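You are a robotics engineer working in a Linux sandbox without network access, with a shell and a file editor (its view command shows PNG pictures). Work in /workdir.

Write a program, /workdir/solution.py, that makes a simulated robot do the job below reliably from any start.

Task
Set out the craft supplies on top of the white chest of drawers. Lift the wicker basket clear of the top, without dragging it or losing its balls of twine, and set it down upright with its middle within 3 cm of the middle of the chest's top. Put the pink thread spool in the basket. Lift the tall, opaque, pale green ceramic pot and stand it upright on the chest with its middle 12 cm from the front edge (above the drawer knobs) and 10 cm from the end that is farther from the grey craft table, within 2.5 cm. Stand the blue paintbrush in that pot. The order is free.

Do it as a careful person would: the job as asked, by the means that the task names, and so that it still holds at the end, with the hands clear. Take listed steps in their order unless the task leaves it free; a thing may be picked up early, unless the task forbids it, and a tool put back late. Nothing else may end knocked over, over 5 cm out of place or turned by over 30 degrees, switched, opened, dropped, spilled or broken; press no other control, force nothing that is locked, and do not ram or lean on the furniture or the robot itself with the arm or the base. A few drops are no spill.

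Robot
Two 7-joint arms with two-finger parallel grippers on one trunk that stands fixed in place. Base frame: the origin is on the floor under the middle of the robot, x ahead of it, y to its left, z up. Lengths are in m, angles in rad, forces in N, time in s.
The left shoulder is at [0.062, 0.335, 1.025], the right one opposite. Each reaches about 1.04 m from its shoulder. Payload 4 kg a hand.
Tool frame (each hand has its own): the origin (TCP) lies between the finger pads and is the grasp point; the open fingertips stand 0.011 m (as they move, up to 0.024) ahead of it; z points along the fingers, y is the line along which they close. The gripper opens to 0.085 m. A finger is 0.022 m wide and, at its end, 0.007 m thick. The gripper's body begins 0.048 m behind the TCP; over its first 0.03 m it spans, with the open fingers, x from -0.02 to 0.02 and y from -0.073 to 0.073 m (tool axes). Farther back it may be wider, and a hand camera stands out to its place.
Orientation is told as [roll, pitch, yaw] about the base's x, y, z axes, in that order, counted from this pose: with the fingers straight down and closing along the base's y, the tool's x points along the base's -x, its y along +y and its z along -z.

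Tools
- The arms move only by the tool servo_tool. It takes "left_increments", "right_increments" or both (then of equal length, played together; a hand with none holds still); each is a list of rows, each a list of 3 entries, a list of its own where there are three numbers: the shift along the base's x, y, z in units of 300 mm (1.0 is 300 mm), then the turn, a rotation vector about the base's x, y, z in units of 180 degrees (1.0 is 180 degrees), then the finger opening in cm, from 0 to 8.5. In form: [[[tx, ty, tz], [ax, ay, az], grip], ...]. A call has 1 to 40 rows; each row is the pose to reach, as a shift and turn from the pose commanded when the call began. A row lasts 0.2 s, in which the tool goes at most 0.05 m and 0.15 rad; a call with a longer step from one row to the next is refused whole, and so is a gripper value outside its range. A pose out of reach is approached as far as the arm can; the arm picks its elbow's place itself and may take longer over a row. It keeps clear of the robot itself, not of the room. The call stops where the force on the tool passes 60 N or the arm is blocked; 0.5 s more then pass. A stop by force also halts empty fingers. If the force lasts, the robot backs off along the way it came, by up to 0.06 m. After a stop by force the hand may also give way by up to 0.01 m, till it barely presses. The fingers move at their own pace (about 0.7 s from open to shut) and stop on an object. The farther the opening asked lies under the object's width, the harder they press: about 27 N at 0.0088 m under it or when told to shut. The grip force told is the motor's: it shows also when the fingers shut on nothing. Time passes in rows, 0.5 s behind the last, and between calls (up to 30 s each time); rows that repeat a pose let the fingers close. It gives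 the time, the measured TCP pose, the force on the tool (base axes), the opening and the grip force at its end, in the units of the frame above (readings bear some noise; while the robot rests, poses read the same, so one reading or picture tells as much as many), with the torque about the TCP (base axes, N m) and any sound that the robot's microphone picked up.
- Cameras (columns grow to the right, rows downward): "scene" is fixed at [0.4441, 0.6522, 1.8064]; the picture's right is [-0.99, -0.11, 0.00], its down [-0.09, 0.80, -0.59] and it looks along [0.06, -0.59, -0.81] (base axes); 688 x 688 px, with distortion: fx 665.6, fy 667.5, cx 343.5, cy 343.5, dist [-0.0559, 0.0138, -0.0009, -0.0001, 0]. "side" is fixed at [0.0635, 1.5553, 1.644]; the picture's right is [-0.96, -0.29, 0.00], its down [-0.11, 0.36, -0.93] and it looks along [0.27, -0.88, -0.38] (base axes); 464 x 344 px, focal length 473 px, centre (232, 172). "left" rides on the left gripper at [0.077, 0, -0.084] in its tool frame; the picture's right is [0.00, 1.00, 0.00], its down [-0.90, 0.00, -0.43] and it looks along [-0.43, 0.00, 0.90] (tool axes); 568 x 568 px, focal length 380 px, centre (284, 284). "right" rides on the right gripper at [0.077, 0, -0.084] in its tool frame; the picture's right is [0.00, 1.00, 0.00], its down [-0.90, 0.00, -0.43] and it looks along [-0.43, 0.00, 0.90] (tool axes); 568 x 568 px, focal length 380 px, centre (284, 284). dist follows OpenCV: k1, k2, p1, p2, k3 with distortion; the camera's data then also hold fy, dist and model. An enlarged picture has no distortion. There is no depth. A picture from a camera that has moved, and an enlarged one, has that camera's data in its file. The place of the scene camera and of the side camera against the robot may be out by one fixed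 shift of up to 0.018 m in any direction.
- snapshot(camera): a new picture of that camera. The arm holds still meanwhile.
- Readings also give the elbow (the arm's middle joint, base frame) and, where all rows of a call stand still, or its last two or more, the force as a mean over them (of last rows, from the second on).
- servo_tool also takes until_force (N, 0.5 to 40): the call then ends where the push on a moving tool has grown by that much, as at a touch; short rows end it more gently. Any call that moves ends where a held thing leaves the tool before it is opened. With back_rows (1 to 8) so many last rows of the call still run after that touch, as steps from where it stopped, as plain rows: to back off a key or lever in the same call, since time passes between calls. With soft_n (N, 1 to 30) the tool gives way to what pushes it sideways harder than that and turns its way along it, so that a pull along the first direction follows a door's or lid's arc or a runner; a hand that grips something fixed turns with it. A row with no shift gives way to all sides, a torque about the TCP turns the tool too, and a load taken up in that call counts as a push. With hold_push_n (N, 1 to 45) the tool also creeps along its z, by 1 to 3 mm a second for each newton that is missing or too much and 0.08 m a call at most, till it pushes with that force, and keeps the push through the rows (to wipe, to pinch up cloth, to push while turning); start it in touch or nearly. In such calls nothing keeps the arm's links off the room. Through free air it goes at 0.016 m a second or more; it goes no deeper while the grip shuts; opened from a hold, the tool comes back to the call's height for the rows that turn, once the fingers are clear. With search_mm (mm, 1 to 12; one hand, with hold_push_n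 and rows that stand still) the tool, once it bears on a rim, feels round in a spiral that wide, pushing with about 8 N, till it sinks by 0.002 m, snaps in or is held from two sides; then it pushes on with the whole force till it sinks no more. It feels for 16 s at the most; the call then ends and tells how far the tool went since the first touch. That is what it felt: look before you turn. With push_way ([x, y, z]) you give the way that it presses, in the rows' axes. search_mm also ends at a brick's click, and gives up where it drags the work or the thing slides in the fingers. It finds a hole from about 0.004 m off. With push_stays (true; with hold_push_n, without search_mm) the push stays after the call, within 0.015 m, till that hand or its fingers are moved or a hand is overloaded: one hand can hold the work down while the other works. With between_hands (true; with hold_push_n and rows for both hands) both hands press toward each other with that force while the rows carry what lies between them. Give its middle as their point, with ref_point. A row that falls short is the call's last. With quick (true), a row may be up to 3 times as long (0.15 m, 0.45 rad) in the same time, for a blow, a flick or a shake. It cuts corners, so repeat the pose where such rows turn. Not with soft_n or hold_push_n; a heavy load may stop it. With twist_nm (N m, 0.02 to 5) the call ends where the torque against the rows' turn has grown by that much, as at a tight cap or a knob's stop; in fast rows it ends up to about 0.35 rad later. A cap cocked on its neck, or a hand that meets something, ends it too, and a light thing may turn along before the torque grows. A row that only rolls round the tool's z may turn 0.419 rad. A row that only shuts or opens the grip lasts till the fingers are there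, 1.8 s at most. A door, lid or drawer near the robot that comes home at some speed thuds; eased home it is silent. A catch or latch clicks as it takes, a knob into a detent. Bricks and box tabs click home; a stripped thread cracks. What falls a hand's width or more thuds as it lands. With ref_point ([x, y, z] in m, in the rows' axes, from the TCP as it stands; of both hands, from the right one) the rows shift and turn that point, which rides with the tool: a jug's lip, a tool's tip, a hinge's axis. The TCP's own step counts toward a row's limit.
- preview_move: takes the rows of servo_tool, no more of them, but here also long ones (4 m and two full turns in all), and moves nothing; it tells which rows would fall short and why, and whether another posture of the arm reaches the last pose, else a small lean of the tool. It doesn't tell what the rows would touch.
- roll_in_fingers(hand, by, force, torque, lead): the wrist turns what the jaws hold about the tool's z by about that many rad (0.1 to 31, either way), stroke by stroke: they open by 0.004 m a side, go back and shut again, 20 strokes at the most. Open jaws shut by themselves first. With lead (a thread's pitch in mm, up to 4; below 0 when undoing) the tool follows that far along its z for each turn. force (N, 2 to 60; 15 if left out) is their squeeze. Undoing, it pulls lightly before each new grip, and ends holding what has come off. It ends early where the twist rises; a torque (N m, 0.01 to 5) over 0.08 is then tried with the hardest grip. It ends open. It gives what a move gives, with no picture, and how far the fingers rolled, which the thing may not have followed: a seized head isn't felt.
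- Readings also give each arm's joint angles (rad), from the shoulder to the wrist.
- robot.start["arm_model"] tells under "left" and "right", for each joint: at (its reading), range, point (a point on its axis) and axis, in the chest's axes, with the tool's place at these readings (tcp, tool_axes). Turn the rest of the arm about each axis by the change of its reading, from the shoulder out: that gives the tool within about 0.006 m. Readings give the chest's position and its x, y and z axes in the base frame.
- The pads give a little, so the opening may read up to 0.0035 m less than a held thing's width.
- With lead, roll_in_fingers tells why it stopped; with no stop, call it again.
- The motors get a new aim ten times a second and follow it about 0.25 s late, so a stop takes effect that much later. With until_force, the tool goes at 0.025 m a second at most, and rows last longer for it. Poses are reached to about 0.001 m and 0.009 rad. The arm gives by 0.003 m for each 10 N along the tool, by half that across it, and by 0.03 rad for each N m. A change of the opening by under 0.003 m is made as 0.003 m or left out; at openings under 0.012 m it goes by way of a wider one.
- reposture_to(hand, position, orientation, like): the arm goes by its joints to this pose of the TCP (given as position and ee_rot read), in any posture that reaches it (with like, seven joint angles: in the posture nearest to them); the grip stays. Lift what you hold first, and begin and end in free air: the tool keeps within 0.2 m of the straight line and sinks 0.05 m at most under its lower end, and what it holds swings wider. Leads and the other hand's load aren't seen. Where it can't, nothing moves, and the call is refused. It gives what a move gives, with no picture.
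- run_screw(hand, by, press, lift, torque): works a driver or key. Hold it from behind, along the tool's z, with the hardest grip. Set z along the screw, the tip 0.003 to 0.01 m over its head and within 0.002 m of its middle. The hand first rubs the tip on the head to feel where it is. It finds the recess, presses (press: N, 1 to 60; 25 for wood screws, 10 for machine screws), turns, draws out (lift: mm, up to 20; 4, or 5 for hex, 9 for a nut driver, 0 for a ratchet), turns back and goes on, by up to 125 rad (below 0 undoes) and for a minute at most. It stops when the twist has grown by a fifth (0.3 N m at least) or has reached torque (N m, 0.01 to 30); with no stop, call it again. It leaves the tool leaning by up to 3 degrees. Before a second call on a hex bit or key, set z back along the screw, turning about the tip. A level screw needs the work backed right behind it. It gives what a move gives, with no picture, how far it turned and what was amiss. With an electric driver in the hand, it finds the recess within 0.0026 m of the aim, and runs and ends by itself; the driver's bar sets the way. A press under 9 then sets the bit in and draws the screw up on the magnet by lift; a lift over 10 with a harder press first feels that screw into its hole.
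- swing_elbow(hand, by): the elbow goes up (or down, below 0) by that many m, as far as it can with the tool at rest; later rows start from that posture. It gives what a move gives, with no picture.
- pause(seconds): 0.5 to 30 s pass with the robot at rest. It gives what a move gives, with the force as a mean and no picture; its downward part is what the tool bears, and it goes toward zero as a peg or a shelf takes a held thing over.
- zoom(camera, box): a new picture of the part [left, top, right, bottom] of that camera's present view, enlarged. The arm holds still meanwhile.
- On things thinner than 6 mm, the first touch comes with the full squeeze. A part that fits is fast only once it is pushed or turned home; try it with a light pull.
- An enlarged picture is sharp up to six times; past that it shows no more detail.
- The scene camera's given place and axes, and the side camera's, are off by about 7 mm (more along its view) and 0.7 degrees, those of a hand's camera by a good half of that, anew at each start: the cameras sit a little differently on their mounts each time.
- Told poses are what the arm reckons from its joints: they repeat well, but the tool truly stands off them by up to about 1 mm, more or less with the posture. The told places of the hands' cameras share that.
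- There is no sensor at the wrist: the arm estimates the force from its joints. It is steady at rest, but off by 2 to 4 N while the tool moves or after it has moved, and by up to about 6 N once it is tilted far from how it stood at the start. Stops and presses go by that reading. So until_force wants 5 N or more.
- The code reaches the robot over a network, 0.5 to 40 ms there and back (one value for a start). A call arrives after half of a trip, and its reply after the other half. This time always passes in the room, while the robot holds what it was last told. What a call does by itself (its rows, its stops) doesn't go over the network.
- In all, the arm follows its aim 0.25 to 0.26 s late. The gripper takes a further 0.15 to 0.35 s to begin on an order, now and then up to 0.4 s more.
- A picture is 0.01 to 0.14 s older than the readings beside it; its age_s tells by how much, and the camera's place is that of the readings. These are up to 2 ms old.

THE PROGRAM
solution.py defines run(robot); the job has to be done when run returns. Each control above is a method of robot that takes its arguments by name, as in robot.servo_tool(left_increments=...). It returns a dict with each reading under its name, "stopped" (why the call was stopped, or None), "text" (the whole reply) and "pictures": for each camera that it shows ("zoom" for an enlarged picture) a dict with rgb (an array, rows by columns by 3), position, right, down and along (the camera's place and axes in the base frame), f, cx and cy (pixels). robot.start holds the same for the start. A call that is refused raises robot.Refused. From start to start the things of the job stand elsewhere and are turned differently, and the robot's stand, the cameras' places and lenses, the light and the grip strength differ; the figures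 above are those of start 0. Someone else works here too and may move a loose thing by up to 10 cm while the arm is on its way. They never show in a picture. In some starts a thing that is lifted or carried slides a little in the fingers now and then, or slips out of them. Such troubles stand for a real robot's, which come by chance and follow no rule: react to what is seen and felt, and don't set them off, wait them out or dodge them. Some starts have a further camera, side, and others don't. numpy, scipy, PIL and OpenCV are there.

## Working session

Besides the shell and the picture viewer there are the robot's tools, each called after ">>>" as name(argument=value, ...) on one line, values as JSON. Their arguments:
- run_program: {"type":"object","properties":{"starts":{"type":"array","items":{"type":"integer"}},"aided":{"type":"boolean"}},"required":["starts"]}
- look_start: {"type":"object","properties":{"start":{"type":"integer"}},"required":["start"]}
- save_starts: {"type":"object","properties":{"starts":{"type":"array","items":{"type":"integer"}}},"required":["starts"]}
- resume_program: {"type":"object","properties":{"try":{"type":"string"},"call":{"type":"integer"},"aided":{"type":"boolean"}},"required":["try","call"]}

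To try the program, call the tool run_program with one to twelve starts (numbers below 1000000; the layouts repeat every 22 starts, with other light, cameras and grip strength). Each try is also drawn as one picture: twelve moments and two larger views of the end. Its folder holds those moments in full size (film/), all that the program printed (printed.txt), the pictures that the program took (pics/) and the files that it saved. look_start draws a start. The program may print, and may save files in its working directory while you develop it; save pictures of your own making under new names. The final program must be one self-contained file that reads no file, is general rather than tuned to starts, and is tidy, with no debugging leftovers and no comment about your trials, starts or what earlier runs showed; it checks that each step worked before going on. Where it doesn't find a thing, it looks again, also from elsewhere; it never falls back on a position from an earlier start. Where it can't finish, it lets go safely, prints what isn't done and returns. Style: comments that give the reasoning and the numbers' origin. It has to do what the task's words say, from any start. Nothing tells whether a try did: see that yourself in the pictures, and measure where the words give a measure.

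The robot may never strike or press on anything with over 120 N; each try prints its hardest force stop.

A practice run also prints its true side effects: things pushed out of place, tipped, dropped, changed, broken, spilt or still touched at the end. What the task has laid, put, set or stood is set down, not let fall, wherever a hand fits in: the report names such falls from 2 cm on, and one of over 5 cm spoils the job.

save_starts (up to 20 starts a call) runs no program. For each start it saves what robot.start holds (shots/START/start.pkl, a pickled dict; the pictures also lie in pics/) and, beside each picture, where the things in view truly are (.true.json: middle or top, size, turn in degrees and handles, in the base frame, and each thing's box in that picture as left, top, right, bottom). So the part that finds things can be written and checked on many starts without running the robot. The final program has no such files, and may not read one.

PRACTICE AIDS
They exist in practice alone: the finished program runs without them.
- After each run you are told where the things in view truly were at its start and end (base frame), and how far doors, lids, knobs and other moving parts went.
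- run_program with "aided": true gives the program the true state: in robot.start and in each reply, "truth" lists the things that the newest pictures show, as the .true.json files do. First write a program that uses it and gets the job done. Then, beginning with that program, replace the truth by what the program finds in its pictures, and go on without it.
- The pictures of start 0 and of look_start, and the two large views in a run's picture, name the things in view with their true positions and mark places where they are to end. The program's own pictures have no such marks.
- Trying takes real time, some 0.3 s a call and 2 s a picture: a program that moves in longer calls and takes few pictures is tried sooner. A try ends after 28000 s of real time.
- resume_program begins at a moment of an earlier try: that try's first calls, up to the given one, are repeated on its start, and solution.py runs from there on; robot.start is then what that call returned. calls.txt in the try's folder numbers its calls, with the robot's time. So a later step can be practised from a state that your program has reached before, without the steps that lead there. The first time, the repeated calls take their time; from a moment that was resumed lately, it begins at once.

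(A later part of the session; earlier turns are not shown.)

>>> run_program(starts=[73,79,208,203,80,81,82,83,84,85,86,87])

```text
start 73: the program ran to its end; ended at 244 s after 131 calls; force stops 0; side effects: none; picture: runs/024_start73/film.png
truly, at the start (base frame, m): wicker basket middle [0.84, 0.16, 0.925], turned -90.0 degrees; chest of drawers top top [0.76, 0.0, 0.86], turned -90.0 degrees; thread spool middle [0.571, 0.005, 0.881], turned 68.0 degrees; brush pot middle [0.591, 0.294, 0.915], turned -19.0 degrees; art brush middle [0.603, -0.209, 0.865], turned 170.0 degrees
truly, at the end (base frame, m): wicker basket middle [0.76, -0.002, 0.925], turned -90.0 degrees; chest of drawers top top [0.76, 0.0, 0.86], turned -90.0 degrees; thread spool middle [0.79, 0.107, 0.889], turned 79.0 degrees; brush pot middle [0.656, -0.299, 0.915], turned -65.0 degrees; art brush middle [0.666, -0.32, 0.963], turned -59.0 degrees
truly, parts that move: top chest drawer slides from 0 (shut) to 343 (open) mm: 0 at the start, 0 to 0 on the way, 0 at the end; second chest drawer slides from 0 (shut) to 343 (open) mm: 0 at the start, 0 to 0 on the way, 0 at the end; wide daylight lamp switch turns from -14 (shut) to 14 (open) degrees: 14 at the start, 14 to 14 on the way, 14 at the end

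start 79: the program ran to its end; ended at 316 s after 164 calls; force stops 0; side effects: none; picture: runs/024_start79/film.png
truly, at the start (base frame, m): wicker basket middle [0.79, 0.164, 0.925], turned -90.0 degrees; chest of drawers top top [0.71, 0.0, 0.86], turned -90.0 degrees; thread spool middle [0.553, 0.028, 0.881], turned -143.0 degrees; brush pot middle [0.562, 0.358, 0.915], turned 162.0 degrees; art brush middle [0.613, -0.2, 0.865], turned -21.0 degrees; ball of twine middle [0.75, 0.264, 0.903], turned -90.0 degrees
truly, at the end (base frame, m): wicker basket middle [0.71, 0.0, 0.925], turned -90.0 degrees; chest of drawers top top [0.71, 0.0, 0.86], turned -90.0 degrees; thread spool middle [0.778, 0.119, 0.889], turned -98.0 degrees; brush pot middle [0.605, -0.299, 0.915], turned 131.0 degrees; art brush middle [0.629, -0.298, 0.963], turned 5.0 degrees
truly, parts that move: top chest drawer slides from 0 (shut) to 343 (open) mm: 0 at the start, 0 to 0 on the way, 0 at the end; second chest drawer slides from 0 (shut) to 343 (open) mm: 0 at the start, 0 to 0 on the way, 0 at the end; wide daylight lamp switch turns from -14 (shut) to 14 (open) degrees: 14 at the start, 14 to 14 on the way, 14 at the end
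Setback: the pot has been moved.

start 208: the program ran to its end; ended at 268 s after 140 calls; force stops 0; side effects: none; picture: runs/024_start208/film.png
truly, at the start (base frame, m): wicker basket middle [0.79, 0.24, 0.925], turned -90.0 degrees; chest of drawers top top [0.71, 0.0, 0.86], turned -90.0 degrees; thread spool middle [0.531, 0.0, 0.881], turned -162.0 degrees; brush pot middle [0.595, 0.361, 0.915], turned -180.0 degrees; art brush middle [0.553, -0.172, 0.865], turned 165.0 degrees; sanding block middle [0.38, 0.57, 0.775], turned 0.0 degrees; wooden plaque middle [0.32, 0.74, 0.764], turned -90.0 degrees
truly, at the end (base frame, m): wicker basket middle [0.71, -0.001, 0.925], turned -90.0 degrees; chest of drawers top top [0.71, 0.0, 0.86], turned -90.0 degrees; thread spool middle [0.756, 0.119, 0.889], turned -116.0 degrees; brush pot middle [0.604, -0.3, 0.915], turned 135.0 degrees; art brush middle [0.616, -0.32, 0.964], turned -61.0 degrees
truly, parts that move: top chest drawer slides from 0 (shut) to 343 (open) mm: 0 at the start, 0 to 0 on the way, 0 at the end; second chest drawer slides from 0 (shut) to 343 (open) mm: 0 at the start, 0 to 0 on the way, 0 at the end; wide daylight lamp switch turns from -14 (shut) to 14 (open) degrees: 14 at the start, 14 to 14 on the way, 14 at the end
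Setback: the pot has been moved.

start 203: the program ran to its end; ended at 234 s after 130 calls; force stops 0; side effects: none; picture: runs/024_start203/film.png
truly, at the start (base frame, m): wicker basket middle [0.79, 0.251, 0.925], turned -90.0 degrees; chest of drawers top top [0.71, 0.0, 0.86], turned -90.0 degrees; thread spool middle [0.623, 0.24, 0.881], turned 170.0 degrees; brush pot middle [0.547, 0.306, 0.915], turned -3.0 degrees; art brush middle [0.526, -0.091, 0.865], turned 60.0 degrees
truly, at the end (base frame, m): wicker basket middle [0.711, -0.003, 0.925], turned -90.0 degrees; chest of drawers top top [0.71, 0.0, 0.86], turned -90.0 degrees; thread spool middle [0.665, 0.01, 0.889], turned 126.0 degrees; brush pot middle [0.604, -0.302, 0.915], turned -47.0 degrees; art brush middle [0.627, -0.304, 0.964], turned -5.0 degrees
truly, parts that move: top chest drawer slides from 0 (shut) to 343 (open) mm: 0 at the start, 0 to 0 on the way, 0 at the end; second chest drawer slides from 0 (shut) to 343 (open) mm: 0 at the start, 0 to 0 on the way, 0 at the end; wide daylight lamp switch turns from -14 (shut) to 14 (open) degrees: 14 at the start, 14 to 14 on the way, 14 at the end

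start 80: the program ran to its end; ended at 275 s after 143 calls; force stops 0; side effects: none; picture: runs/024_start80/film.png
truly, at the start (base frame, m): wicker basket middle [0.74, 0.243, 0.925], turned -90.0 degrees; chest of drawers top top [0.66, 0.0, 0.86], turned -90.0 degrees; thread spool middle [0.452, 0.095, 0.881], turned -126.0 degrees; brush pot middle [0.54, 0.323, 0.915], turned 44.0 degrees; art brush middle [0.694, -0.146, 0.865], turned 87.0 degrees
truly, at the end (base frame, m): wicker basket middle [0.66, -0.001, 0.925], turned -90.0 degrees; chest of drawers top top [0.66, 0.0, 0.86], turned -90.0 degrees; thread spool middle [0.716, 0.109, 0.889], turned -75.0 degrees; brush pot middle [0.556, -0.299, 0.915], turned -1.0 degrees; art brush middle [0.577, -0.31, 0.963], turned -30.0 degrees
truly, parts that move: top chest drawer slides from 0 (shut) to 343 (open) mm: 0 at the start, 0 to 0 on the way, 0 at the end; second chest drawer slides from 0 (shut) to 343 (open) mm: 0 at the start, 0 to 0 on the way, 0 at the end; wide daylight lamp switch turns from -14 (shut) to 14 (open) degrees: 14 at the start, 14 to 14 on the way, 14 at the end
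Setback: the spool has been moved.

start 81: the program ran to its end; ended at 322 s after 170 calls; force stops 0; side effects: none; picture: runs/024_start81/film.png
truly, at the start (base frame, m): wicker basket middle [0.84, 0.261, 0.925], turned -90.0 degrees; chest of drawers top top [0.76, 0.0, 0.86], turned -90.0 degrees; thread spool middle [0.605, 0.077, 0.881], turned 104.0 degrees; brush pot middle [0.605, 0.248, 0.915], turned 7.0 degrees; art brush middle [0.599, -0.131, 0.865], turned -69.0 degrees
truly, at the end (base frame, m): wicker basket middle [0.76, -0.001, 0.925], turned -90.0 degrees; chest of drawers top top [0.76, 0.0, 0.86], turned -90.0 degrees; thread spool middle [0.724, 0.011, 0.889], turned 59.0 degrees; brush pot middle [0.655, -0.302, 0.915], turned -45.0 degrees; art brush middle [0.667, -0.322, 0.964], turned -58.0 degrees
truly, parts that move: top chest drawer slides from 0 (shut) to 343 (open) mm: 0 at the start, 0 to 0 on the way, 0 at the end; second chest drawer slides from 0 (shut) to 343 (open) mm: 0 at the start, 0 to 0 on the way, 0 at the end; wide daylight lamp switch turns from -14 (shut) to 14 (open) degrees: 14 at the start, 14 to 14 on the way, 14 at the end
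Setback: the right hand has no hold on the brush.
Setback: the right hand has no hold on the brush.

start 82: the program ran to its end; ended at 275 s after 150 calls; force stops 0; side effects: none; picture: runs/024_start82/film.png
truly, at the start (base frame, m): wicker basket middle [0.84, 0.163, 0.925], turned -90.0 degrees; chest of drawers top top [0.76, 0.0, 0.86], turned -90.0 degrees; thread spool middle [0.566, 0.313, 0.881], turned 72.0 degrees; brush pot middle [0.637, 0.339, 0.915], turned -5.0 degrees; art brush middle [0.623, -0.186, 0.865], turned -30.0 degrees
truly, at the end (base frame, m): wicker basket middle [0.761, 0.0, 0.925], turned -90.0 degrees; chest of drawers top top [0.76, 0.0, 0.86], turned -90.0 degrees; thread spool middle [0.801, 0.119, 0.889], turned 110.0 degrees; brush pot middle [0.657, -0.298, 0.915], turned -45.0 degrees; art brush middle [0.676, -0.311, 0.964], turned -32.0 degrees
truly, parts that move: top chest drawer slides from 0 (shut) to 343 (open) mm: 0 at the start, 0 to 0 on the way, 0 at the end; wide daylight lamp switch turns from -14 (shut) to 14 (open) degrees: 14 at the start, 14 to 14 on the way, 14 at the end; second chest drawer slides from 0 (shut) to 343 (open) mm: 0 at the start, 0 to 0 on the way, 0 at the end
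Setback: the pot has slid down in the fingers.

start 83: the program ran to its end; ended at 294 s after 159 calls; force stops 0; side effects: none; picture: runs/024_start83/film.png
truly, at the start (base frame, m): wicker basket middle [0.79, 0.161, 0.925], turned -90.0 degrees; chest of drawers top top [0.71, 0.0, 0.86], turned -90.0 degrees; thread spool middle [0.499, 0.006, 0.881], turned 114.0 degrees; brush pot middle [0.541, 0.351, 0.915], turned 107.0 degrees; art brush middle [0.53, -0.155, 0.865], turned 59.0 degrees
truly, at the end (base frame, m): wicker basket middle [0.711, 0.003, 0.925], turned -90.0 degrees; chest of drawers top top [0.71, 0.0, 0.86], turned -90.0 degrees; thread spool middle [0.776, 0.119, 0.889], turned 161.0 degrees; brush pot middle [0.608, -0.301, 0.915], turned 51.0 degrees; art brush middle [0.631, -0.301, 0.963], turned -2.0 degrees
truly, parts that move: top chest drawer slides from 0 (shut) to 343 (open) mm: 0 at the start, 0 to 0 on the way, 0 at the end; second chest drawer slides from 0 (shut) to 343 (open) mm: 0 at the start, 0 to 0 on the way, 0 at the end; wide daylight lamp switch turns from -14 (shut) to 14 (open) degrees: 14 at the start, 14 to 14 on the way, 14 at the end
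Setback: the pot has been moved.
Setback: the pot has slid down in the fingers.

start 84: the program ran to its end; ended at 311 s after 162 calls; force stops 0; side effects: none; picture: runs/024_start84/film.png
truly, at the start (base frame, m): wicker basket middle [0.79, 0.175, 0.925], turned -90.0 degrees; chest of drawers top top [0.71, 0.0, 0.86], turned -90.0 degrees; thread spool middle [0.544, 0.098, 0.881], turned 2.0 degrees; brush pot middle [0.599, 0.252, 0.915], turned -112.0 degrees; art brush middle [0.574, -0.211, 0.865], turned 0.0 degrees
truly, at the end (base frame, m): wicker basket middle [0.711, 0.001, 0.925], turned -90.0 degrees; chest of drawers top top [0.71, 0.0, 0.86], turned -90.0 degrees; thread spool middle [0.776, 0.12, 0.889], turned 47.0 degrees; brush pot middle [0.607, -0.3, 0.915], turned -157.0 degrees; art brush middle [0.63, -0.301, 0.964], turned 5.0 degrees
truly, parts that move: top chest drawer slides from 0 (shut) to 343 (open) mm: 0 at the start, 0 to 0 on the way, 0 at the end; second chest drawer slides from 0 (shut) to 343 (open) mm: 0 at the start, 0 to 0 on the way, 0 at the end; wide daylight lamp switch turns from -14 (shut) to 14 (open) degrees: 14 at the start, 14 to 14 on the way, 14 at the end
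Setback: the pot has been moved.

start 85: the program ran to its end; ended at 280 s after 149 calls; force stops 0; side effects: none; picture: runs/024_start85/film.png
truly, at the start (base frame, m): wicker basket middle [0.79, 0.236, 0.925], turned -90.0 degrees; chest of drawers top top [0.71, 0.0, 0.86], turned -90.0 degrees; thread spool middle [0.499, -0.023, 0.881], turned 156.0 degrees; brush pot middle [0.594, 0.307, 0.915], turned 43.0 degrees; art brush middle [0.565, -0.146, 0.865], turned -6.0 degrees
truly, at the end (base frame, m): wicker basket middle [0.709, -0.002, 0.925], turned -90.0 degrees; chest of drawers top top [0.71, 0.0, 0.86], turned -90.0 degrees; thread spool middle [0.766, 0.124, 0.889], turned -163.0 degrees; brush pot middle [0.605, -0.3, 0.915], turned -2.0 degrees; art brush middle [0.625, -0.311, 0.963], turned -29.0 degrees
truly, parts that move: top chest drawer slides from 0 (shut) to 343 (open) mm: 0 at the start, 0 to 0 on the way, 0 at the end; second chest drawer slides from 0 (shut) to 343 (open) mm: 0 at the start, 0 to 0 on the way, 0 at the end; wide daylight lamp switch turns from -14 (shut) to 14 (open) degrees: 14 at the start, 14 to 14 on the way, 14 at the end
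Setback: the left hand has no hold on the spool.
Setback: the right hand has no hold on the brush.

start 86: the program ran to its end; ended at 278 s after 150 calls; force stops 0; side effects: none; picture: runs/024_start86/film.png
truly, at the start (base frame, m): wicker basket middle [0.84, 0.157, 0.925], turned -90.0 degrees; chest of drawers top top [0.76, 0.0, 0.86], turned -90.0 degrees; thread spool middle [0.601, 0.066, 0.881], turned -165.0 degrees; brush pot middle [0.636, 0.243, 0.915], turned 81.0 degrees; art brush middle [0.573, -0.183, 0.865], turned -96.0 degrees
truly, at the end (base frame, m): wicker basket middle [0.761, 0.0, 0.925], turned -90.0 degrees; chest of drawers top top [0.76, 0.0, 0.86], turned -90.0 degrees; thread spool middle [0.737, 0.009, 0.889], turned 146.0 degrees; brush pot middle [0.656, -0.3, 0.915], turned 32.0 degrees; art brush middle [0.67, -0.319, 0.964], turned -59.0 degrees
truly, parts that move: top chest drawer slides from 0 (shut) to 343 (open) mm: 0 at the start, 0 to 0 on the way, 0 at the end; second chest drawer slides from 0 (shut) to 343 (open) mm: 0 at the start, 0 to 0 on the way, 0 at the end; wide daylight lamp switch turns from -14 (shut) to 14 (open) degrees: 14 at the start, 14 to 14 on the way, 14 at the end
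Setback: the pot has slid down in the fingers.

start 87: the program ran to its end; ended at 244 s after 131 calls; force stops 0; side effects: none; picture: runs/024_start87/film.png
truly, at the start (base frame, m): wicker basket middle [0.74, 0.169, 0.925], turned -90.0 degrees; chest of drawers top top [0.66, 0.0, 0.86], turned -90.0 degrees; thread spool middle [0.553, 0.345, 0.881], turned 95.0 degrees; brush pot middle [0.498, 0.269, 0.915], turned 1.0 degrees; art brush middle [0.621, -0.169, 0.865], turned -173.0 degrees; ball of twine middle [0.7, 0.269, 0.903], turned -90.0 degrees; ball of twine middle [0.7, 0.109, 0.903], turned -10.0 degrees
truly, at the end (base frame, m): wicker basket middle [0.661, 0.0, 0.925], turned -90.0 degrees; chest of drawers top top [0.66, 0.0, 0.86], turned -90.0 degrees; thread spool middle [0.719, 0.113, 0.889], turned -161.0 degrees; brush pot middle [0.555, -0.3, 0.915], turned -44.0 degrees; art brush middle [0.566, -0.32, 0.964], turned -61.0 degrees
truly, parts that move: wide daylight lamp switch turns from -14 (shut) to 14 (open) degrees: 14 at the start, 14 to 14 on the way, 14 at the end; top chest drawer slides from 0 (shut) to 343 (open) mm: 0 at the start, 0 to 0 on the way, 0 at the end; second chest drawer slides from 0 (shut) to 343 (open) mm: 0 at the start, 0 to 0 on the way, 0 at the end
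```

```bash
cd /workdir; ls; ls src dev | head -80; wc -l src/*.py; cat dev/build.sh
```

```text
dev
pics
runs
shots
solution.py
src
src_v1
src_v2
src_v3
src_v4
src_v5
start0
dev:
a.jpg
aid.py
aided.sh
an.py
an2.py
an3.py
b.jpg
berth.py
build.sh
cal.py
cal2.py
ce.py
cs.py
data.py
ds.py
ed.py
exp_hold.py
exp_mess.py
f1.txt
fake.py
fake1.out
final.py
g.py
kin_test.py
m_left_0.jpg
m_left_12.jpg
m_right_0.jpg
m_right_12.jpg
m_scene_0.jpg
m_scene_12.jpg
meas.py
mm.py
mont.py
o.txt
op.py
pc.py
pf.log
pf.py
pg.py
prof.py
rows.pkl
rows2.pkl
rows3.pkl
rows4.pkl
slips.py
sol.py
sv.py
t1.py
t2.py
t3.py
t4.py
t5.py
t6.py
t7.py
t8.py
t9.py
tr.py
vm.py

src:
00_head.py
10_view.py
20_plan.py
25_find.py
30_rig.py
32_eyes.py
35_planner.py
40_job.py
50_run.py
aided.py
logs.py
practice.py
probe1.py
  162 src/00_head.py
  217 src/10_view.py
  193 src/20_plan.py
  192 src/25_find.py
   84 src/30_rig.py
   90 src/32_eyes.py
  397 src/35_planner.py
  341 src/40_job.py
    6 src/50_run.py
   27 src/aided.py
   45 src/logs.py
   58 src/practice.py
   48 src/probe1.py
 1860 total
#!/bin/bash
cd /workdir; cat src/[0-9]*.py > dev/final.py; cat dev/final.py src/logs.py src/practice.py > solution.py; cat dev/final.py src/logs.py src/aided.py > dev/aid.py
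```

```bash
cd /workdir; cat src/00_head.py src/10_view.py src/20_plan.py
```

```text
import contextlib
import itertools
from collections import Counter, namedtuple

import cv2
import numpy as np
from scipy.optimize import least_squares
from scipy.spatial.transform import Rotation

HANDS = ("left", "right")
TASK_THINGS = ("basket", "pot", "spool", "brush")       # each may hide or hold those after it
UP = np.array([0.0, 0.0, 1.0])
DOWN_POSE = np.diag([-1.0, 1.0, -1.0])      # tool axes at roll = pitch = yaw = 0
OPEN = 0.085
CAMERA = np.array([0.077, 0.0, -0.084])     # hand camera in the tool frame

# Sizes of the furniture and the things (m), measured on them. Where they are comes from the
# pictures alone. The chest's own axes: x from its front to its back, y toward the craft table.
TOP = 0.86
TOP_HALF = np.array([0.225, 0.40])
BACK_WALL, SIDE_WALL = 0.23, -0.515         # the room's corner in the chest's axes
POT_RADIUS, POT_INNER, POT_HEIGHT, POT_FLOOR = 0.037, 0.033, 0.11, 0.007
SPOOL_RADIUS, SPOOL_HEIGHT = 0.014, 0.043
BRUSH_RADIUS, BRUSH_LENGTH, HANDLE_LENGTH = 0.005, 0.225, 0.165
BALL_RADIUS, BALL_HEIGHT, BALLS = 0.037, 0.043, 4      # the height of its middle over the top
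BASKET_FOOT = np.array([0.157, 0.100])      # half length and half width at the foot ...
BASKET_RIM = np.array([0.1735, 0.118])      # ... and on the middle line of the rim
RIM_HEIGHT, RIM_RADIUS, RIM_CORNER, BASKET_FLOOR = 0.124, 0.006, 0.026, 0.008

# From the task: 12 cm from the front edge, 10 cm from the end away from the craft table.
POT_GOAL = np.array([-TOP_HALF[0] + 0.12, -TOP_HALF[1] + 0.10])

# Middle and unit axis: a pot's points to its mouth, a brush's to its bristles. For the basket
# and the chest it is the middle of the foot or the top, and the level axis from front to back.
Thing = namedtuple("Thing", "centre axis")


class Setback(Exception):
    """A step did not work; the hands let go, and the job goes on from a fresh look."""


class NoWay(Setback):
    """No path was found, so nothing has moved."""


def best_first(entries):
    """The items of (worth, item) pairs."""
    return [item for _, item in sorted(entries, key=lambda entry: -entry[0])]


# ---------------------------------------------------------------- geometry

def turn(vector):
    """Rotation matrix of a rotation vector."""
    return cv2.Rodrigues(np.asarray(vector, float))[0]


def turn_between(start, end):
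    """Rotation vector (base axes) that takes one set of axes to another."""
    return Rotation.from_matrix(end @ start.T).as_rotvec()


def onto(start, end):
    """The shortest rotation that takes one unit vector to another."""
    return Rotation.align_vectors([end], [start])[0].as_matrix()


def heading(angle):
    return np.stack([np.cos(angle), np.sin(angle), np.zeros_like(angle)], axis=-1)


def bearing(vector):
    return np.arctan2(vector[1], vector[0])


def wrapped(angle):
    return (angle + np.pi) % (2 * np.pi) - np.pi


def unit(vector):
    return vector / np.linalg.norm(vector, axis=-1, keepdims=True)


def apart(a, b):
    """Level distance."""
    return np.hypot(a[0] - b[0], a[1] - b[1])


def standing(thing):
    return abs(thing.axis[2]) > 0.7


def level_axes(thing):
    """Rows: the x, y and z axes of the chest or the basket."""
    return np.stack([thing.axis, np.cross(UP, thing.axis), UP])


def to_local(thing, points):
    return (points - thing.centre) @ level_axes(thing).T


def to_base(thing, points):
    return thing.centre + np.asarray(points, float) @ level_axes(thing)


def tool_axes(azimuth, tilt):
    """Fingers pointing `tilt` from straight down toward `azimuth`, closing level, camera on top."""
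    z = np.sin(tilt) * heading(azimuth) - np.cos(tilt) * UP
    x = np.cos(tilt) * heading(azimuth) + np.sin(tilt) * UP
    return np.stack([x, np.cross(z, x), z], axis=1)


def split_axes(axes):
    """Tool axes as (lean x, lean y, spin): a spin about the vertical, then the shortest lean."""
    pivot = np.cross(-UP, axes[:, 2])
    size = np.linalg.norm(pivot)
    lean = pivot * np.arctan2(size, -axes[2, 2]) / max(size, 1e-9)
    return np.array([lean[0], lean[1], bearing(turn(-lean) @ axes[:, 0])])


def join_axes(parts):
    return turn([parts[0], parts[1], 0.0]) @ tool_axes(parts[2], 0.0)


def line(start, end, laps=0, step=0.03):
    """Poses (place, axes) along a straight line; `laps` adds whole turns to the shortest spin.

    Steps of 0.03 m and 0.11 rad stay well under what a row may take (0.05 m, 0.15 rad).
    """
    a, b = split_axes(start[1]), split_axes(end[1])
    b[2] = a[2] + wrapped(b[2] - a[2]) + 2 * np.pi * laps
    swing = np.linalg.norm(b[:2] - a[:2]) + abs(b[2] - a[2])
    count = int(max(np.linalg.norm(end[0] - start[0]) / step, swing / 0.11)) + 1
    return [(start[0] + (end[0] - start[0]) * k / count, join_axes(a + (b - a) * k / count))
            for k in range(1, count + 1)]


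def chain(poses, step=0.03):
    return [pose for a, b in zip(poses, poses[1:]) for pose in line(a, b, step=step)]


def shifted(pose, shift):
    return pose[0] + shift, pose[1]


def backed(pose, distance):
    """The pose drawn back along the fingers."""
    return shifted(pose, -distance * pose[1][:, 2])


def in_hand(thing, pose):
    return Thing((thing.centre - pose[0]) @ pose[1], thing.axis @ pose[1])


def from_hand(held, pose):
    return Thing(pose[0] + held.centre @ pose[1].T, held.axis @ pose[1].T)


def following(pose, before, now):
    """A pose, or a thing's place, that has moved and turned a little as another thing has."""
    spin = turn(np.cross(before.axis, now.axis) * np.sign(before.axis @ now.axis) * UP)
    return now.centre + spin @ (pose[0] - before.centre), spin @ pose[1]


# ---------------------------------------------------------------- pictures

# Colours as (log red - log green, log blue - log green) against white, measured on the things.
# These ratios stay the same in shadow and in light.
COLOURS = {"pink": (0.38, 0.13), "blue": (-0.19, 0.31), "pale green": (-0.14, -0.03), "brown": (0.18, -0.29)}


class Camera:
    """What is learnt of a camera: its colour cast, and its shift and turn off its told place."""

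    def __init__(self):
        self.white = None
        self.fix = np.zeros(6)


class View:
    """One picture. A trace is a run of projected points (column, row, depth) along an edge."""

    def __init__(self, picture, camera):
        self.picture, self.camera = picture, camera
        self.told = np.stack([picture[key] for key in ("right", "down", "along")], axis=1)
        self.f = np.array([picture["f"], picture.get("fy", picture["f"])])
        self.centre = np.array([picture["cx"], picture["cy"]]) - 0.5
        self.dist = picture.get("dist", (0.0, 0.0))
        # The 14 added keep the grain of dark parts from counting as colour.
        logs = np.log(cv2.GaussianBlur(picture["rgb"].astype(np.float32), (0, 0), 0.7) + 14)
        self.light, self.chroma = logs.mean(axis=2), logs[..., ::2] - logs[..., 1:2]
        self.channels = {}
        self.hide(np.zeros((0, 4)))

    @property
    def position(self):
        return np.array(self.picture["position"]) + self.told @ self.camera.fix[:3]

    def learn_white(self):
        """From afar, the brighter half of a picture is mostly the white top and the walls."""
        unclipped = self.picture["rgb"].max(axis=2) < 250
        self.camera.white = np.median(self.chroma[unclipped & (self.light > np.median(self.light[unclipped]))], axis=0)

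    def channel(self, name):
        """An image that rises by 1 or more across the edge of what is light, dark, white, twine or of a colour."""
        if name not in self.channels:
            self.channels[name] = self.make_channel(name).astype(np.float32)
        return self.channels[name]

    def make_channel(self, name):
        if name in ("light", "dark"):
            return self.light / (0.15 if name == "light" else -0.5)
        tint = self.chroma - self.camera.white
        if name == "white":
            return self.channel("light") * (np.linalg.norm(cv2.GaussianBlur(tint, (0, 0), 1.0), axis=2) < 0.13)
        red, blue = COLOURS["brown" if name == "twine" else name]
        along, across = np.moveaxis(tint @ [[red, -blue], [blue, red]] / (red ** 2 + blue ** 2), 2, 0)
        # Even the beige twine is only about half as strongly tinted as the wicker around it.
        return np.clip((1 - along) / 0.4 if name == "twine" else along - np.abs(across), 0, 1)

    def project(self, points, fix=None):
        fix = self.camera.fix if fix is None else fix
        local = ((points - self.picture["position"]) @ self.told - fix[:3]) @ turn(fix[3:])
        depth = np.maximum(local[..., 2:], 1e-3)
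        flat = local[..., :2] / depth
        radius = np.minimum(flat[..., :1] ** 2 + flat[..., 1:] ** 2, 1.0)
        return np.concatenate([self.centre + self.f * flat * (1 + radius * (self.dist[0] + radius * self.dist[1])), depth], axis=-1)

    def hide(self, spheres):
        """Sets how far each pixel sees past these spheres."""
        self.sight = np.full(self.light.shape, 9.0, np.float32)
        discs = np.c_[self.project(spheres[:, :3]), spheres[:, 3]]
        for column, row, depth, radius in discs[np.argsort(-discs[:, 2])]:
            if depth > radius + 0.02:
                cv2.circle(self.sight, (round(column), round(row)), round(radius * self.f[0] / depth), depth, -1)

    def steps(self, trace, size):
        """For each step of a trace: its middle, its normal to the left, `size` in pixels, and if it is in sight."""
        middles = midway(trace)
        run = np.diff(trace[..., :2], axis=-2)
        normals = run[..., ::-1] * [1, -1] / (np.linalg.norm(run, axis=-1, keepdims=True) + 1e-9)
        in_sight = sample(self.sight, middles[..., :2], cv2.INTER_NEAREST) > middles[..., 2]
        return middles[..., :2], normals, size * self.f[0] / middles[..., 2:], in_sight

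    def support(self, name, trace, slack):
        """How many steps have the channel rising to their left within `slack` m, and how many are in sight."""
        middles, normals, width, in_sight = self.steps(trace, slack)
        offsets, channel = np.maximum(width, 1.5) * normals, self.channel(name)
        rise = np.clip(sample(channel, middles + offsets) - sample(channel, middles - offsets), -1, 1)
        return np.stack([(rise * in_sight).sum(axis=-1), in_sight.sum(axis=-1)])

    def edge_points(self, name, trace, reach, pixels):
        """The steepest rise within `reach` m, or so many pixels, of each step, and its normal; 0 where there is none."""
        middles, normals, width, in_sight = self.steps(trace, reach)
        offsets = np.linspace(-1.5, 1.5, 19) * np.maximum(width, pixels)
        profile = sample(self.channel(name), middles[..., None, :] + offsets[..., None] * normals[..., None, :])
        rise = profile[..., 4:] - profile[..., :-4]
        weights = np.maximum(rise - 0.7 * rise.max(axis=-1, keepdims=True), 0) + 1e-9
        offset = np.average(offsets[..., 2:-2], axis=-1, weights=weights)
        good = in_sight & (rise.max(axis=-1) > 0.25) & (rise.argmax(axis=-1) % (rise.shape[-1] - 1) > 0)
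        return middles + offset[..., None] * normals, normals * good[..., None]


def midway(trace):
    return (trace[..., 1:, :] + trace[..., :-1, :]) / 2


def sample(image, pixels, method=cv2.INTER_LINEAR):
    """An image's values at an array of pixels of any shape; 0 outside the image."""
    flat = pixels.reshape(-1, 2).astype(np.float32)
    grid = np.concatenate([flat, np.zeros((1024 - len(flat) % 1024, 2), np.float32)]).reshape(-1, 1024, 2)
    return cv2.remap(image, grid, None, method).ravel()[:len(flat)].reshape(pixels.shape[:-1])


def grid(*ranges):
    return np.stack(np.meshgrid(*ranges, indexing="ij"), axis=-1).reshape(-1, len(ranges))


def span(half, step):
    return np.arange(-round(half / step), round(half / step) + 1) * step


def peaks(places, scores, count, gap):
    """Indices of the best places that lie at least `gap` apart, the best first."""
    found, scores = [], scores.astype(float)
    while len(found) < count and np.isfinite(scores).any():
        found.append(scores.argmax())
        scores[np.linalg.norm(places - places[found[-1]], axis=1) < gap] = -np.inf
    return found


def fit(traces, guess, spread, reaches):
    """The values at which `traces(values)`, a list of (view, channel, trace), lie best on the edges.

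    Each value is also drawn weakly to 0, by its spread, for where the edges do not settle it.
    """
    scaled = guess / np.maximum(spread, 1e-9)
    for reach in reaches:
        edges = [view.edge_points(name, trace, *reach) for view, name, trace in traces(scaled * spread)]

        def misses(trial):
            return np.concatenate([((midway(trace)[..., :2] - points) * normals).sum(axis=-1).ravel()
                                   for (_, _, trace), (points, normals) in zip(traces(trial * spread), edges)] + [trial])

        scaled = least_squares(misses, scaled, loss="soft_l1", max_nfev=8).x
    return scaled * spread


# ---------------------------------------------------------------- the cameras and the chest

# How far off their told places the cameras are said to sit: shifts (m) and turns (rad).
HAND_MOUNT = np.array([0.004, 0.004, 0.006, 0.005, 0.005, 0.005])
SCENE_MOUNT = np.array([0.012, 0.012, 0.015, 0.012, 0.012, 0.012])


def pad_edges(pose):
    """Edges of the two open finger pads, with the lighter side on the left.

    Sizes are measured on the gripper: the pad's dark rubber lies on a grey plate, behind which
    the black finger begins. The rubber's edges are rounded, so they show 1 mm inside the
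    22 mm width and the 11 mm tip.
    """
    face, plate, back = OPEN / 2, 0.0442, 0.0495
    near, far, tip = 0.0112, -0.0101, 0.0097
    ends = np.array([[[far, face, -0.0225], [far, face, 0.006]], [[-0.007, face, tip], [0.007, face, tip]],
                     [[near, plate, 0.009], [near, plate, -0.0245]], [[near, back, -0.0245], [near, back, -0.003]]])
    ends = np.concatenate([ends, ends[:, ::-1] * [1, -1, 1]])
    return pose[0] + np.linspace(ends[:, 0], ends[:, 1], 11, axis=1) @ pose[1].T


def top_edges(places):
    """The far end, back, near end and front of the chest's top, for rows of (x, y, turn)."""
    corners = TOP_HALF * [[-1, -1], [1, -1], [1, 1], [-1, 1], [-1, -1]] @ [1, 1j]
    x, y, angle = np.moveaxis(places, -1, 0)[..., None, None]
    edges = x + 1j * y + np.linspace(corners[:-1], corners[1:], 27, axis=1) * np.exp(1j * angle)
    return np.stack([edges.real, edges.imag, np.full(edges.shape, TOP)], axis=-1)


def best_shift(view, edges, half, step, slack, start=0.0):
    """The shift of a camera, from a grid in its own axes, at which it sees these (channel, edge) best."""
    shifts = start + grid(*map(span, half, step))
    moved = (shifts @ view.told.T)[:, None]
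    return shifts[sum(view.support(name, view.project(edge - moved, np.zeros(6)), slack)[0] for name, edge in edges).argmax()]


def pad_fix(view, pads):
    """A hand camera's shift off its told place, from where it sees the pads of its own hand."""
    edges = [("light", edge) for edge in pads]
    rough = best_shift(view, edges, [0.016] * 3, [0.0012] * 3, 0.0008)
    return np.r_[best_shift(view, edges, [0.0012] * 3, [0.0003] * 3, 0.0, rough), 0, 0, 0]


def find_chest(views, pad_views):
    """The chest and the two hand cameras' fixes, fitted together to the top and the pads; or None.

    It is sought wherever the arms could work on it: 0.55 to 0.9 m ahead and 0.15 m to either side.
    Its foot may make a stronger edge than its top does, so several places are fitted and compared.
    """
    rough = {view.camera: pad_fix(view, pads) for view, pads in pad_views}
    places = grid(0.725 + span(0.175, 0.01), span(0.15, 0.01), span(0.15, 0.025))
    scores = sum(view.support("white", view.project(top_edges(places)[..., ::2, :], rough[view.camera]), 0.009)[0].sum(axis=1)
                 for view in views)

    def traces(values, place):
        fixes = dict(zip(rough, values[3:].reshape(2, 6)))
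        edges = [(view, top_edges(place + values[:3])) for view in views] + pad_views
        return [(view, "light", view.project(edge, fixes[view.camera])) for view, edge in edges]

    fits = []
    for place in places[peaks(places[:, :2], scores, 4, 0.018)]:
        values = fit(lambda trial: traces(trial, place), np.concatenate([np.zeros(3), *rough.values()]),
                     np.r_[0.05, 0.05, 0.05, HAND_MOUNT, HAND_MOUNT], [(0, 7), (0, 5), (0, 3), (0, 2)])
        sides = np.max([view.support("white", trace, 0.003)[0] / (trace.shape[1] - 1)
                        for view, _, trace in traces(values, place)[:len(views)]], axis=0)
        # The task measures from the far end and from the front, so those two have to show clearly.
        if min(sides[0], sides[3]) > 0.5:
            x, y, angle = place + values[:3]
            fits.append((sides.sum(), (Thing(np.array([x, y, TOP]), heading(angle)), values[3:].reshape(2, 6))))
    return best_first(fits)[0] if fits else None


# ---------------------------------------------------------------- clearance and reach

def tip_reach(opening):
    """How far the fingertips stand ahead of the TCP: 0.011 m when open, 0.024 m when shut."""
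    return 0.024 - 0.013 * (opening / OPEN) ** 2


FINGERTIP_SPHERES = 12


def hand_spheres(opening):
    """The hand as spheres (x, y, z, radius) in the tool frame, the fingertips first."""
    half, tip = opening / 2, tip_reach(opening)
    knuckle = np.array([0.050 + 0.08 * opening, -0.064 - 0.33 * opening])
    joint = np.array([half + 0.016, tip - 0.047])
    pads = [(x, side * (half + radius - 0.001), tip - back, radius)
            for back, radius in ((0.005, 0.005), (0.016, 0.007), (0.030, 0.008))
            for x in (radius - 0.011, 0.011 - radius) for side in (-1, 1)]
    links = [(x, side * y, z, 0.014) for y, z in (joint, (joint + knuckle) / 2, knuckle)
             for x in (-0.005, 0.005) for side in (-1, 1)]
    body = [(0, y, -0.069, 0.021) for y in (-0.022, 0, 0.022)]
    body += [(0, 0, -back, 0.043) for back in (0.115, 0.15, 0.19, 0.23, 0.27)]
    box = [(-0.04, 0, -0.102, 0.02), (-0.04, 0, -0.122, 0.02)]
    cameras = [(0.087, 0, -0.097, 0.022), (0.06, 0, -0.11, 0.012)]
    cameras += [(0.065, y, -0.158, 0.022) for y in (-0.03, 0, 0.03)]
    return np.array(pads + links + body + box + cameras)


def link_spheres(points):
    """Upper arm and forearm from the points on the seven joint axes; the elbow is thickest."""
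    shares = np.linspace(0.0, 1.0, 6)[:, None]
    centres = np.concatenate([points[1] + (points[3] - points[1]) * shares[1:],
                              points[3] + (points[5] - points[3]) * shares[1:]])
    return np.c_[centres, [0.055] * 4 + [0.075] + [0.055] * 5]


def placed(spheres, pose):
    return np.c_[pose[0] + spheres[:, :3] @ pose[1].T, spheres[:, 3]]


def box_distance(*beyond):
    """Signed distance to a box or cylinder, from how far points lie beyond each pair of faces."""
    beyond = np.stack(beyond)
    return np.linalg.norm(np.maximum(beyond, 0), axis=0) + np.minimum(beyond.max(axis=0), 0)


def cylinder_distance(points, thing, radius, length):
    along = (points - thing.centre) @ thing.axis
    across = np.linalg.norm(points - thing.centre - along[..., None] * thing.axis, axis=-1)
    return box_distance(across - radius, np.abs(along) - length / 2)


def basket_wall_offset(points, basket):
    """How far points lie outside the basket's flared wall (below 0 inside), and their height."""
    local = to_local(basket, points)
    share = np.clip(local[..., 2:] / RIM_HEIGHT, 0, 1)
    corner = RIM_CORNER * share
    beyond = np.abs(local[..., 1::-1]) - (BASKET_FOOT + (BASKET_RIM - BASKET_FOOT) * share - corner)
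    return box_distance(beyond[..., 0], beyond[..., 1]) - corner[..., 0], local[..., 2]


CYLINDERS = {"pot": (POT_RADIUS, POT_HEIGHT), "spool": (SPOOL_RADIUS, SPOOL_HEIGHT),
             "brush": (BRUSH_RADIUS, BRUSH_LENGTH)}


def thing_distance(points, name, thing):
    if name == "basket":
        offset, height = basket_wall_offset(points, thing)
        return np.hypot(offset, np.maximum(height - RIM_HEIGHT, 0)) - RIM_RADIUS
    if name in CYLINDERS:
        return cylinder_distance(points, thing, *CYLINDERS[name])
    return cylinder_distance(points, thing, BALL_RADIUS / 2, BALL_RADIUS) - BALL_RADIUS / 2     # a rounded barrel


def thing_spheres(name, thing):
    """The brush or the spool as a row of spheres, the pot as rings of them."""
    radius, length = CYLINDERS[name]
    size = min(radius, SPOOL_RADIUS)
    centres = thing.centre + np.linspace(-1, 1, int(length / 0.015) + 1)[:, None] * (length / 2 - size) * thing.axis
    if radius > size:
        ring = np.array([heading(angle) for angle in np.linspace(0, 2 * np.pi, 10, endpoint=False)])
        centres = (centres[:, None] + (radius - size) * ring @ onto(UP, thing.axis).T).reshape(-1, 3)
    return np.c_[centres, np.full(len(centres), size)]


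class World:
    """The chest and the things as last seen."""

    def __init__(self):
        self.chest = None
        self.things = {}

    def room_distance(self, points):
        """Distance to the walls, and to the chest with the knobs that stand out of its front."""
        if self.chest is None:
            return np.ones(points.shape[:-1]), points[..., 2] - TOP
        local = to_local(self.chest, points)
        chest = box_distance(np.abs(local[..., 0]) - TOP_HALF[0] - 0.03,
                             np.abs(local[..., 1]) - TOP_HALF[1], local[..., 2])
        # The lamp on the craft table begins 0.25 m beyond the chest's end.
        walls = np.minimum.reduce([BACK_WALL - local[..., 0], local[..., 1] - SIDE_WALL,
                                   TOP_HALF[1] + 0.25 - local[..., 1]])
        return walls, chest

    def clearance(self, spheres, skip=(), low=0):
        """Least gap between the spheres and all else; the first `low` (None: all) may be at the top."""
        points = spheres[..., :3]
        gaps, chest = self.room_distance(points)
        chest[..., :low] = np.inf
        gaps = np.minimum(gaps, chest)
        for name, thing in self.things.items():
            if name not in skip:
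                gaps = np.minimum(gaps, thing_distance(points, name, thing))
        return (gaps - spheres[..., 3]).min(axis=-1)

    def over_top(self, points, inset=0.0):
        return np.all(np.abs(to_local(self.chest, points)[..., :2]) < TOP_HALF - inset, axis=-1)

    def pot_goal(self):
        return Thing(to_base(self.chest, np.r_[POT_GOAL, POT_HEIGHT / 2]), UP)

    def spool_in_basket(self):
        if not {"spool", "basket"} <= self.things.keys():
            return False
        offset, height = basket_wall_offset(self.things["spool"].centre, self.things["basket"])
        return offset < 0 and height < RIM_HEIGHT

    def brush_in_pot(self):
        if not {"brush", "pot"} <= self.things.keys():
            return False
        brush = self.things["brush"]
        return standing(brush) and thing_distance(self.things["pot"].centre, "brush", brush) < POT_INNER

    def riders(self, name):
        """The thing's name with those of the things in it."""
        if name == "basket":
            return (name, *[other for other in self.things if other.startswith("ball")],
                    *["spool"] * bool(self.spool_in_basket()))
        return (name, "brush") if name == "pot" and self.brush_in_pot() else (name,)

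    def move_to(self, name, thing):
        """Notes a thing's new place; what is in it goes along."""
        self.things.update({rider: Thing(*following(self.things[rider], self.things[name], thing))
                            for rider in self.riders(name)[1:]}, **{name: thing})


class Arm:
    """An arm's joints, to foresee how it will follow a path."""

    def __init__(self, model, origin, axes):
        self.at = np.array(model["at"])
        self.range = np.array(model["range"])
        self.points = origin + np.array(model["point"]) @ axes
        self.axes = np.array([unit(axis) for axis in np.array(model["axis"]) @ axes])
        self.tcp = origin + np.array(model["tcp"]) @ axes
        self.tool = (np.array(model["tool_axes"]) @ axes).T

    def forward(self, joints):
        rotation, shift = np.eye(3), np.zeros(3)
        points, axes = np.empty((7, 3)), np.empty((7, 3))
        for k, change in enumerate(joints - self.at):
            points[k], axes[k] = rotation @ self.points[k] + shift, rotation @ self.axes[k]
            rotation = rotation @ turn(self.axes[k] * change)
            shift = points[k] - rotation @ self.points[k]
        return points, axes, rotation @ self.tcp + shift, rotation @ self.tool

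    def follow(self, joints, pose):
        """Joints and axis points at a near pose, by least joint motion as the controller does it.

        None if that is out of reach, near a joint's end, with the elbow almost straight, or with
        the elbow swung by over 60 degrees from above the line between shoulder and wrist.
        """
        for _ in range(8):
            points, axes, tcp, tool = self.forward(joints)
            miss = np.r_[pose[0] - tcp, cv2.Rodrigues(pose[1] @ tool.T)[0].ravel()]
            if np.abs(miss).max() < 1e-3:
                inside = np.all(joints > self.range[:, 0] + 0.04) and np.all(joints < self.range[:, 1] - 0.04)
                span = points[5] - points[1]
                upright = unit(np.cross(span, points[3] - points[1])) @ unit(np.cross(span, UP)) > 0.5
                return (joints, points) if inside and upright and joints[3] > 0.25 else None
            jacobian = np.vstack([np.cross(axes, tcp - points).T, axes.T])
            joints = joints + jacobian.T @ np.linalg.solve(jacobian @ jacobian.T + 1e-4 * np.eye(6), miss)
        return None

    def ease(self, pose):
        """How far the wrist is inside its working range (m): a quick test before a path is traced.

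        Upper arm and forearm are 0.42 and 0.314 m, and the wrist lies 0.31 m behind the TCP.
        """
        span = np.linalg.norm(backed(pose, 0.31)[0] - self.points[1], axis=-1)
        return np.minimum(0.725 - span, span - 0.28)
```

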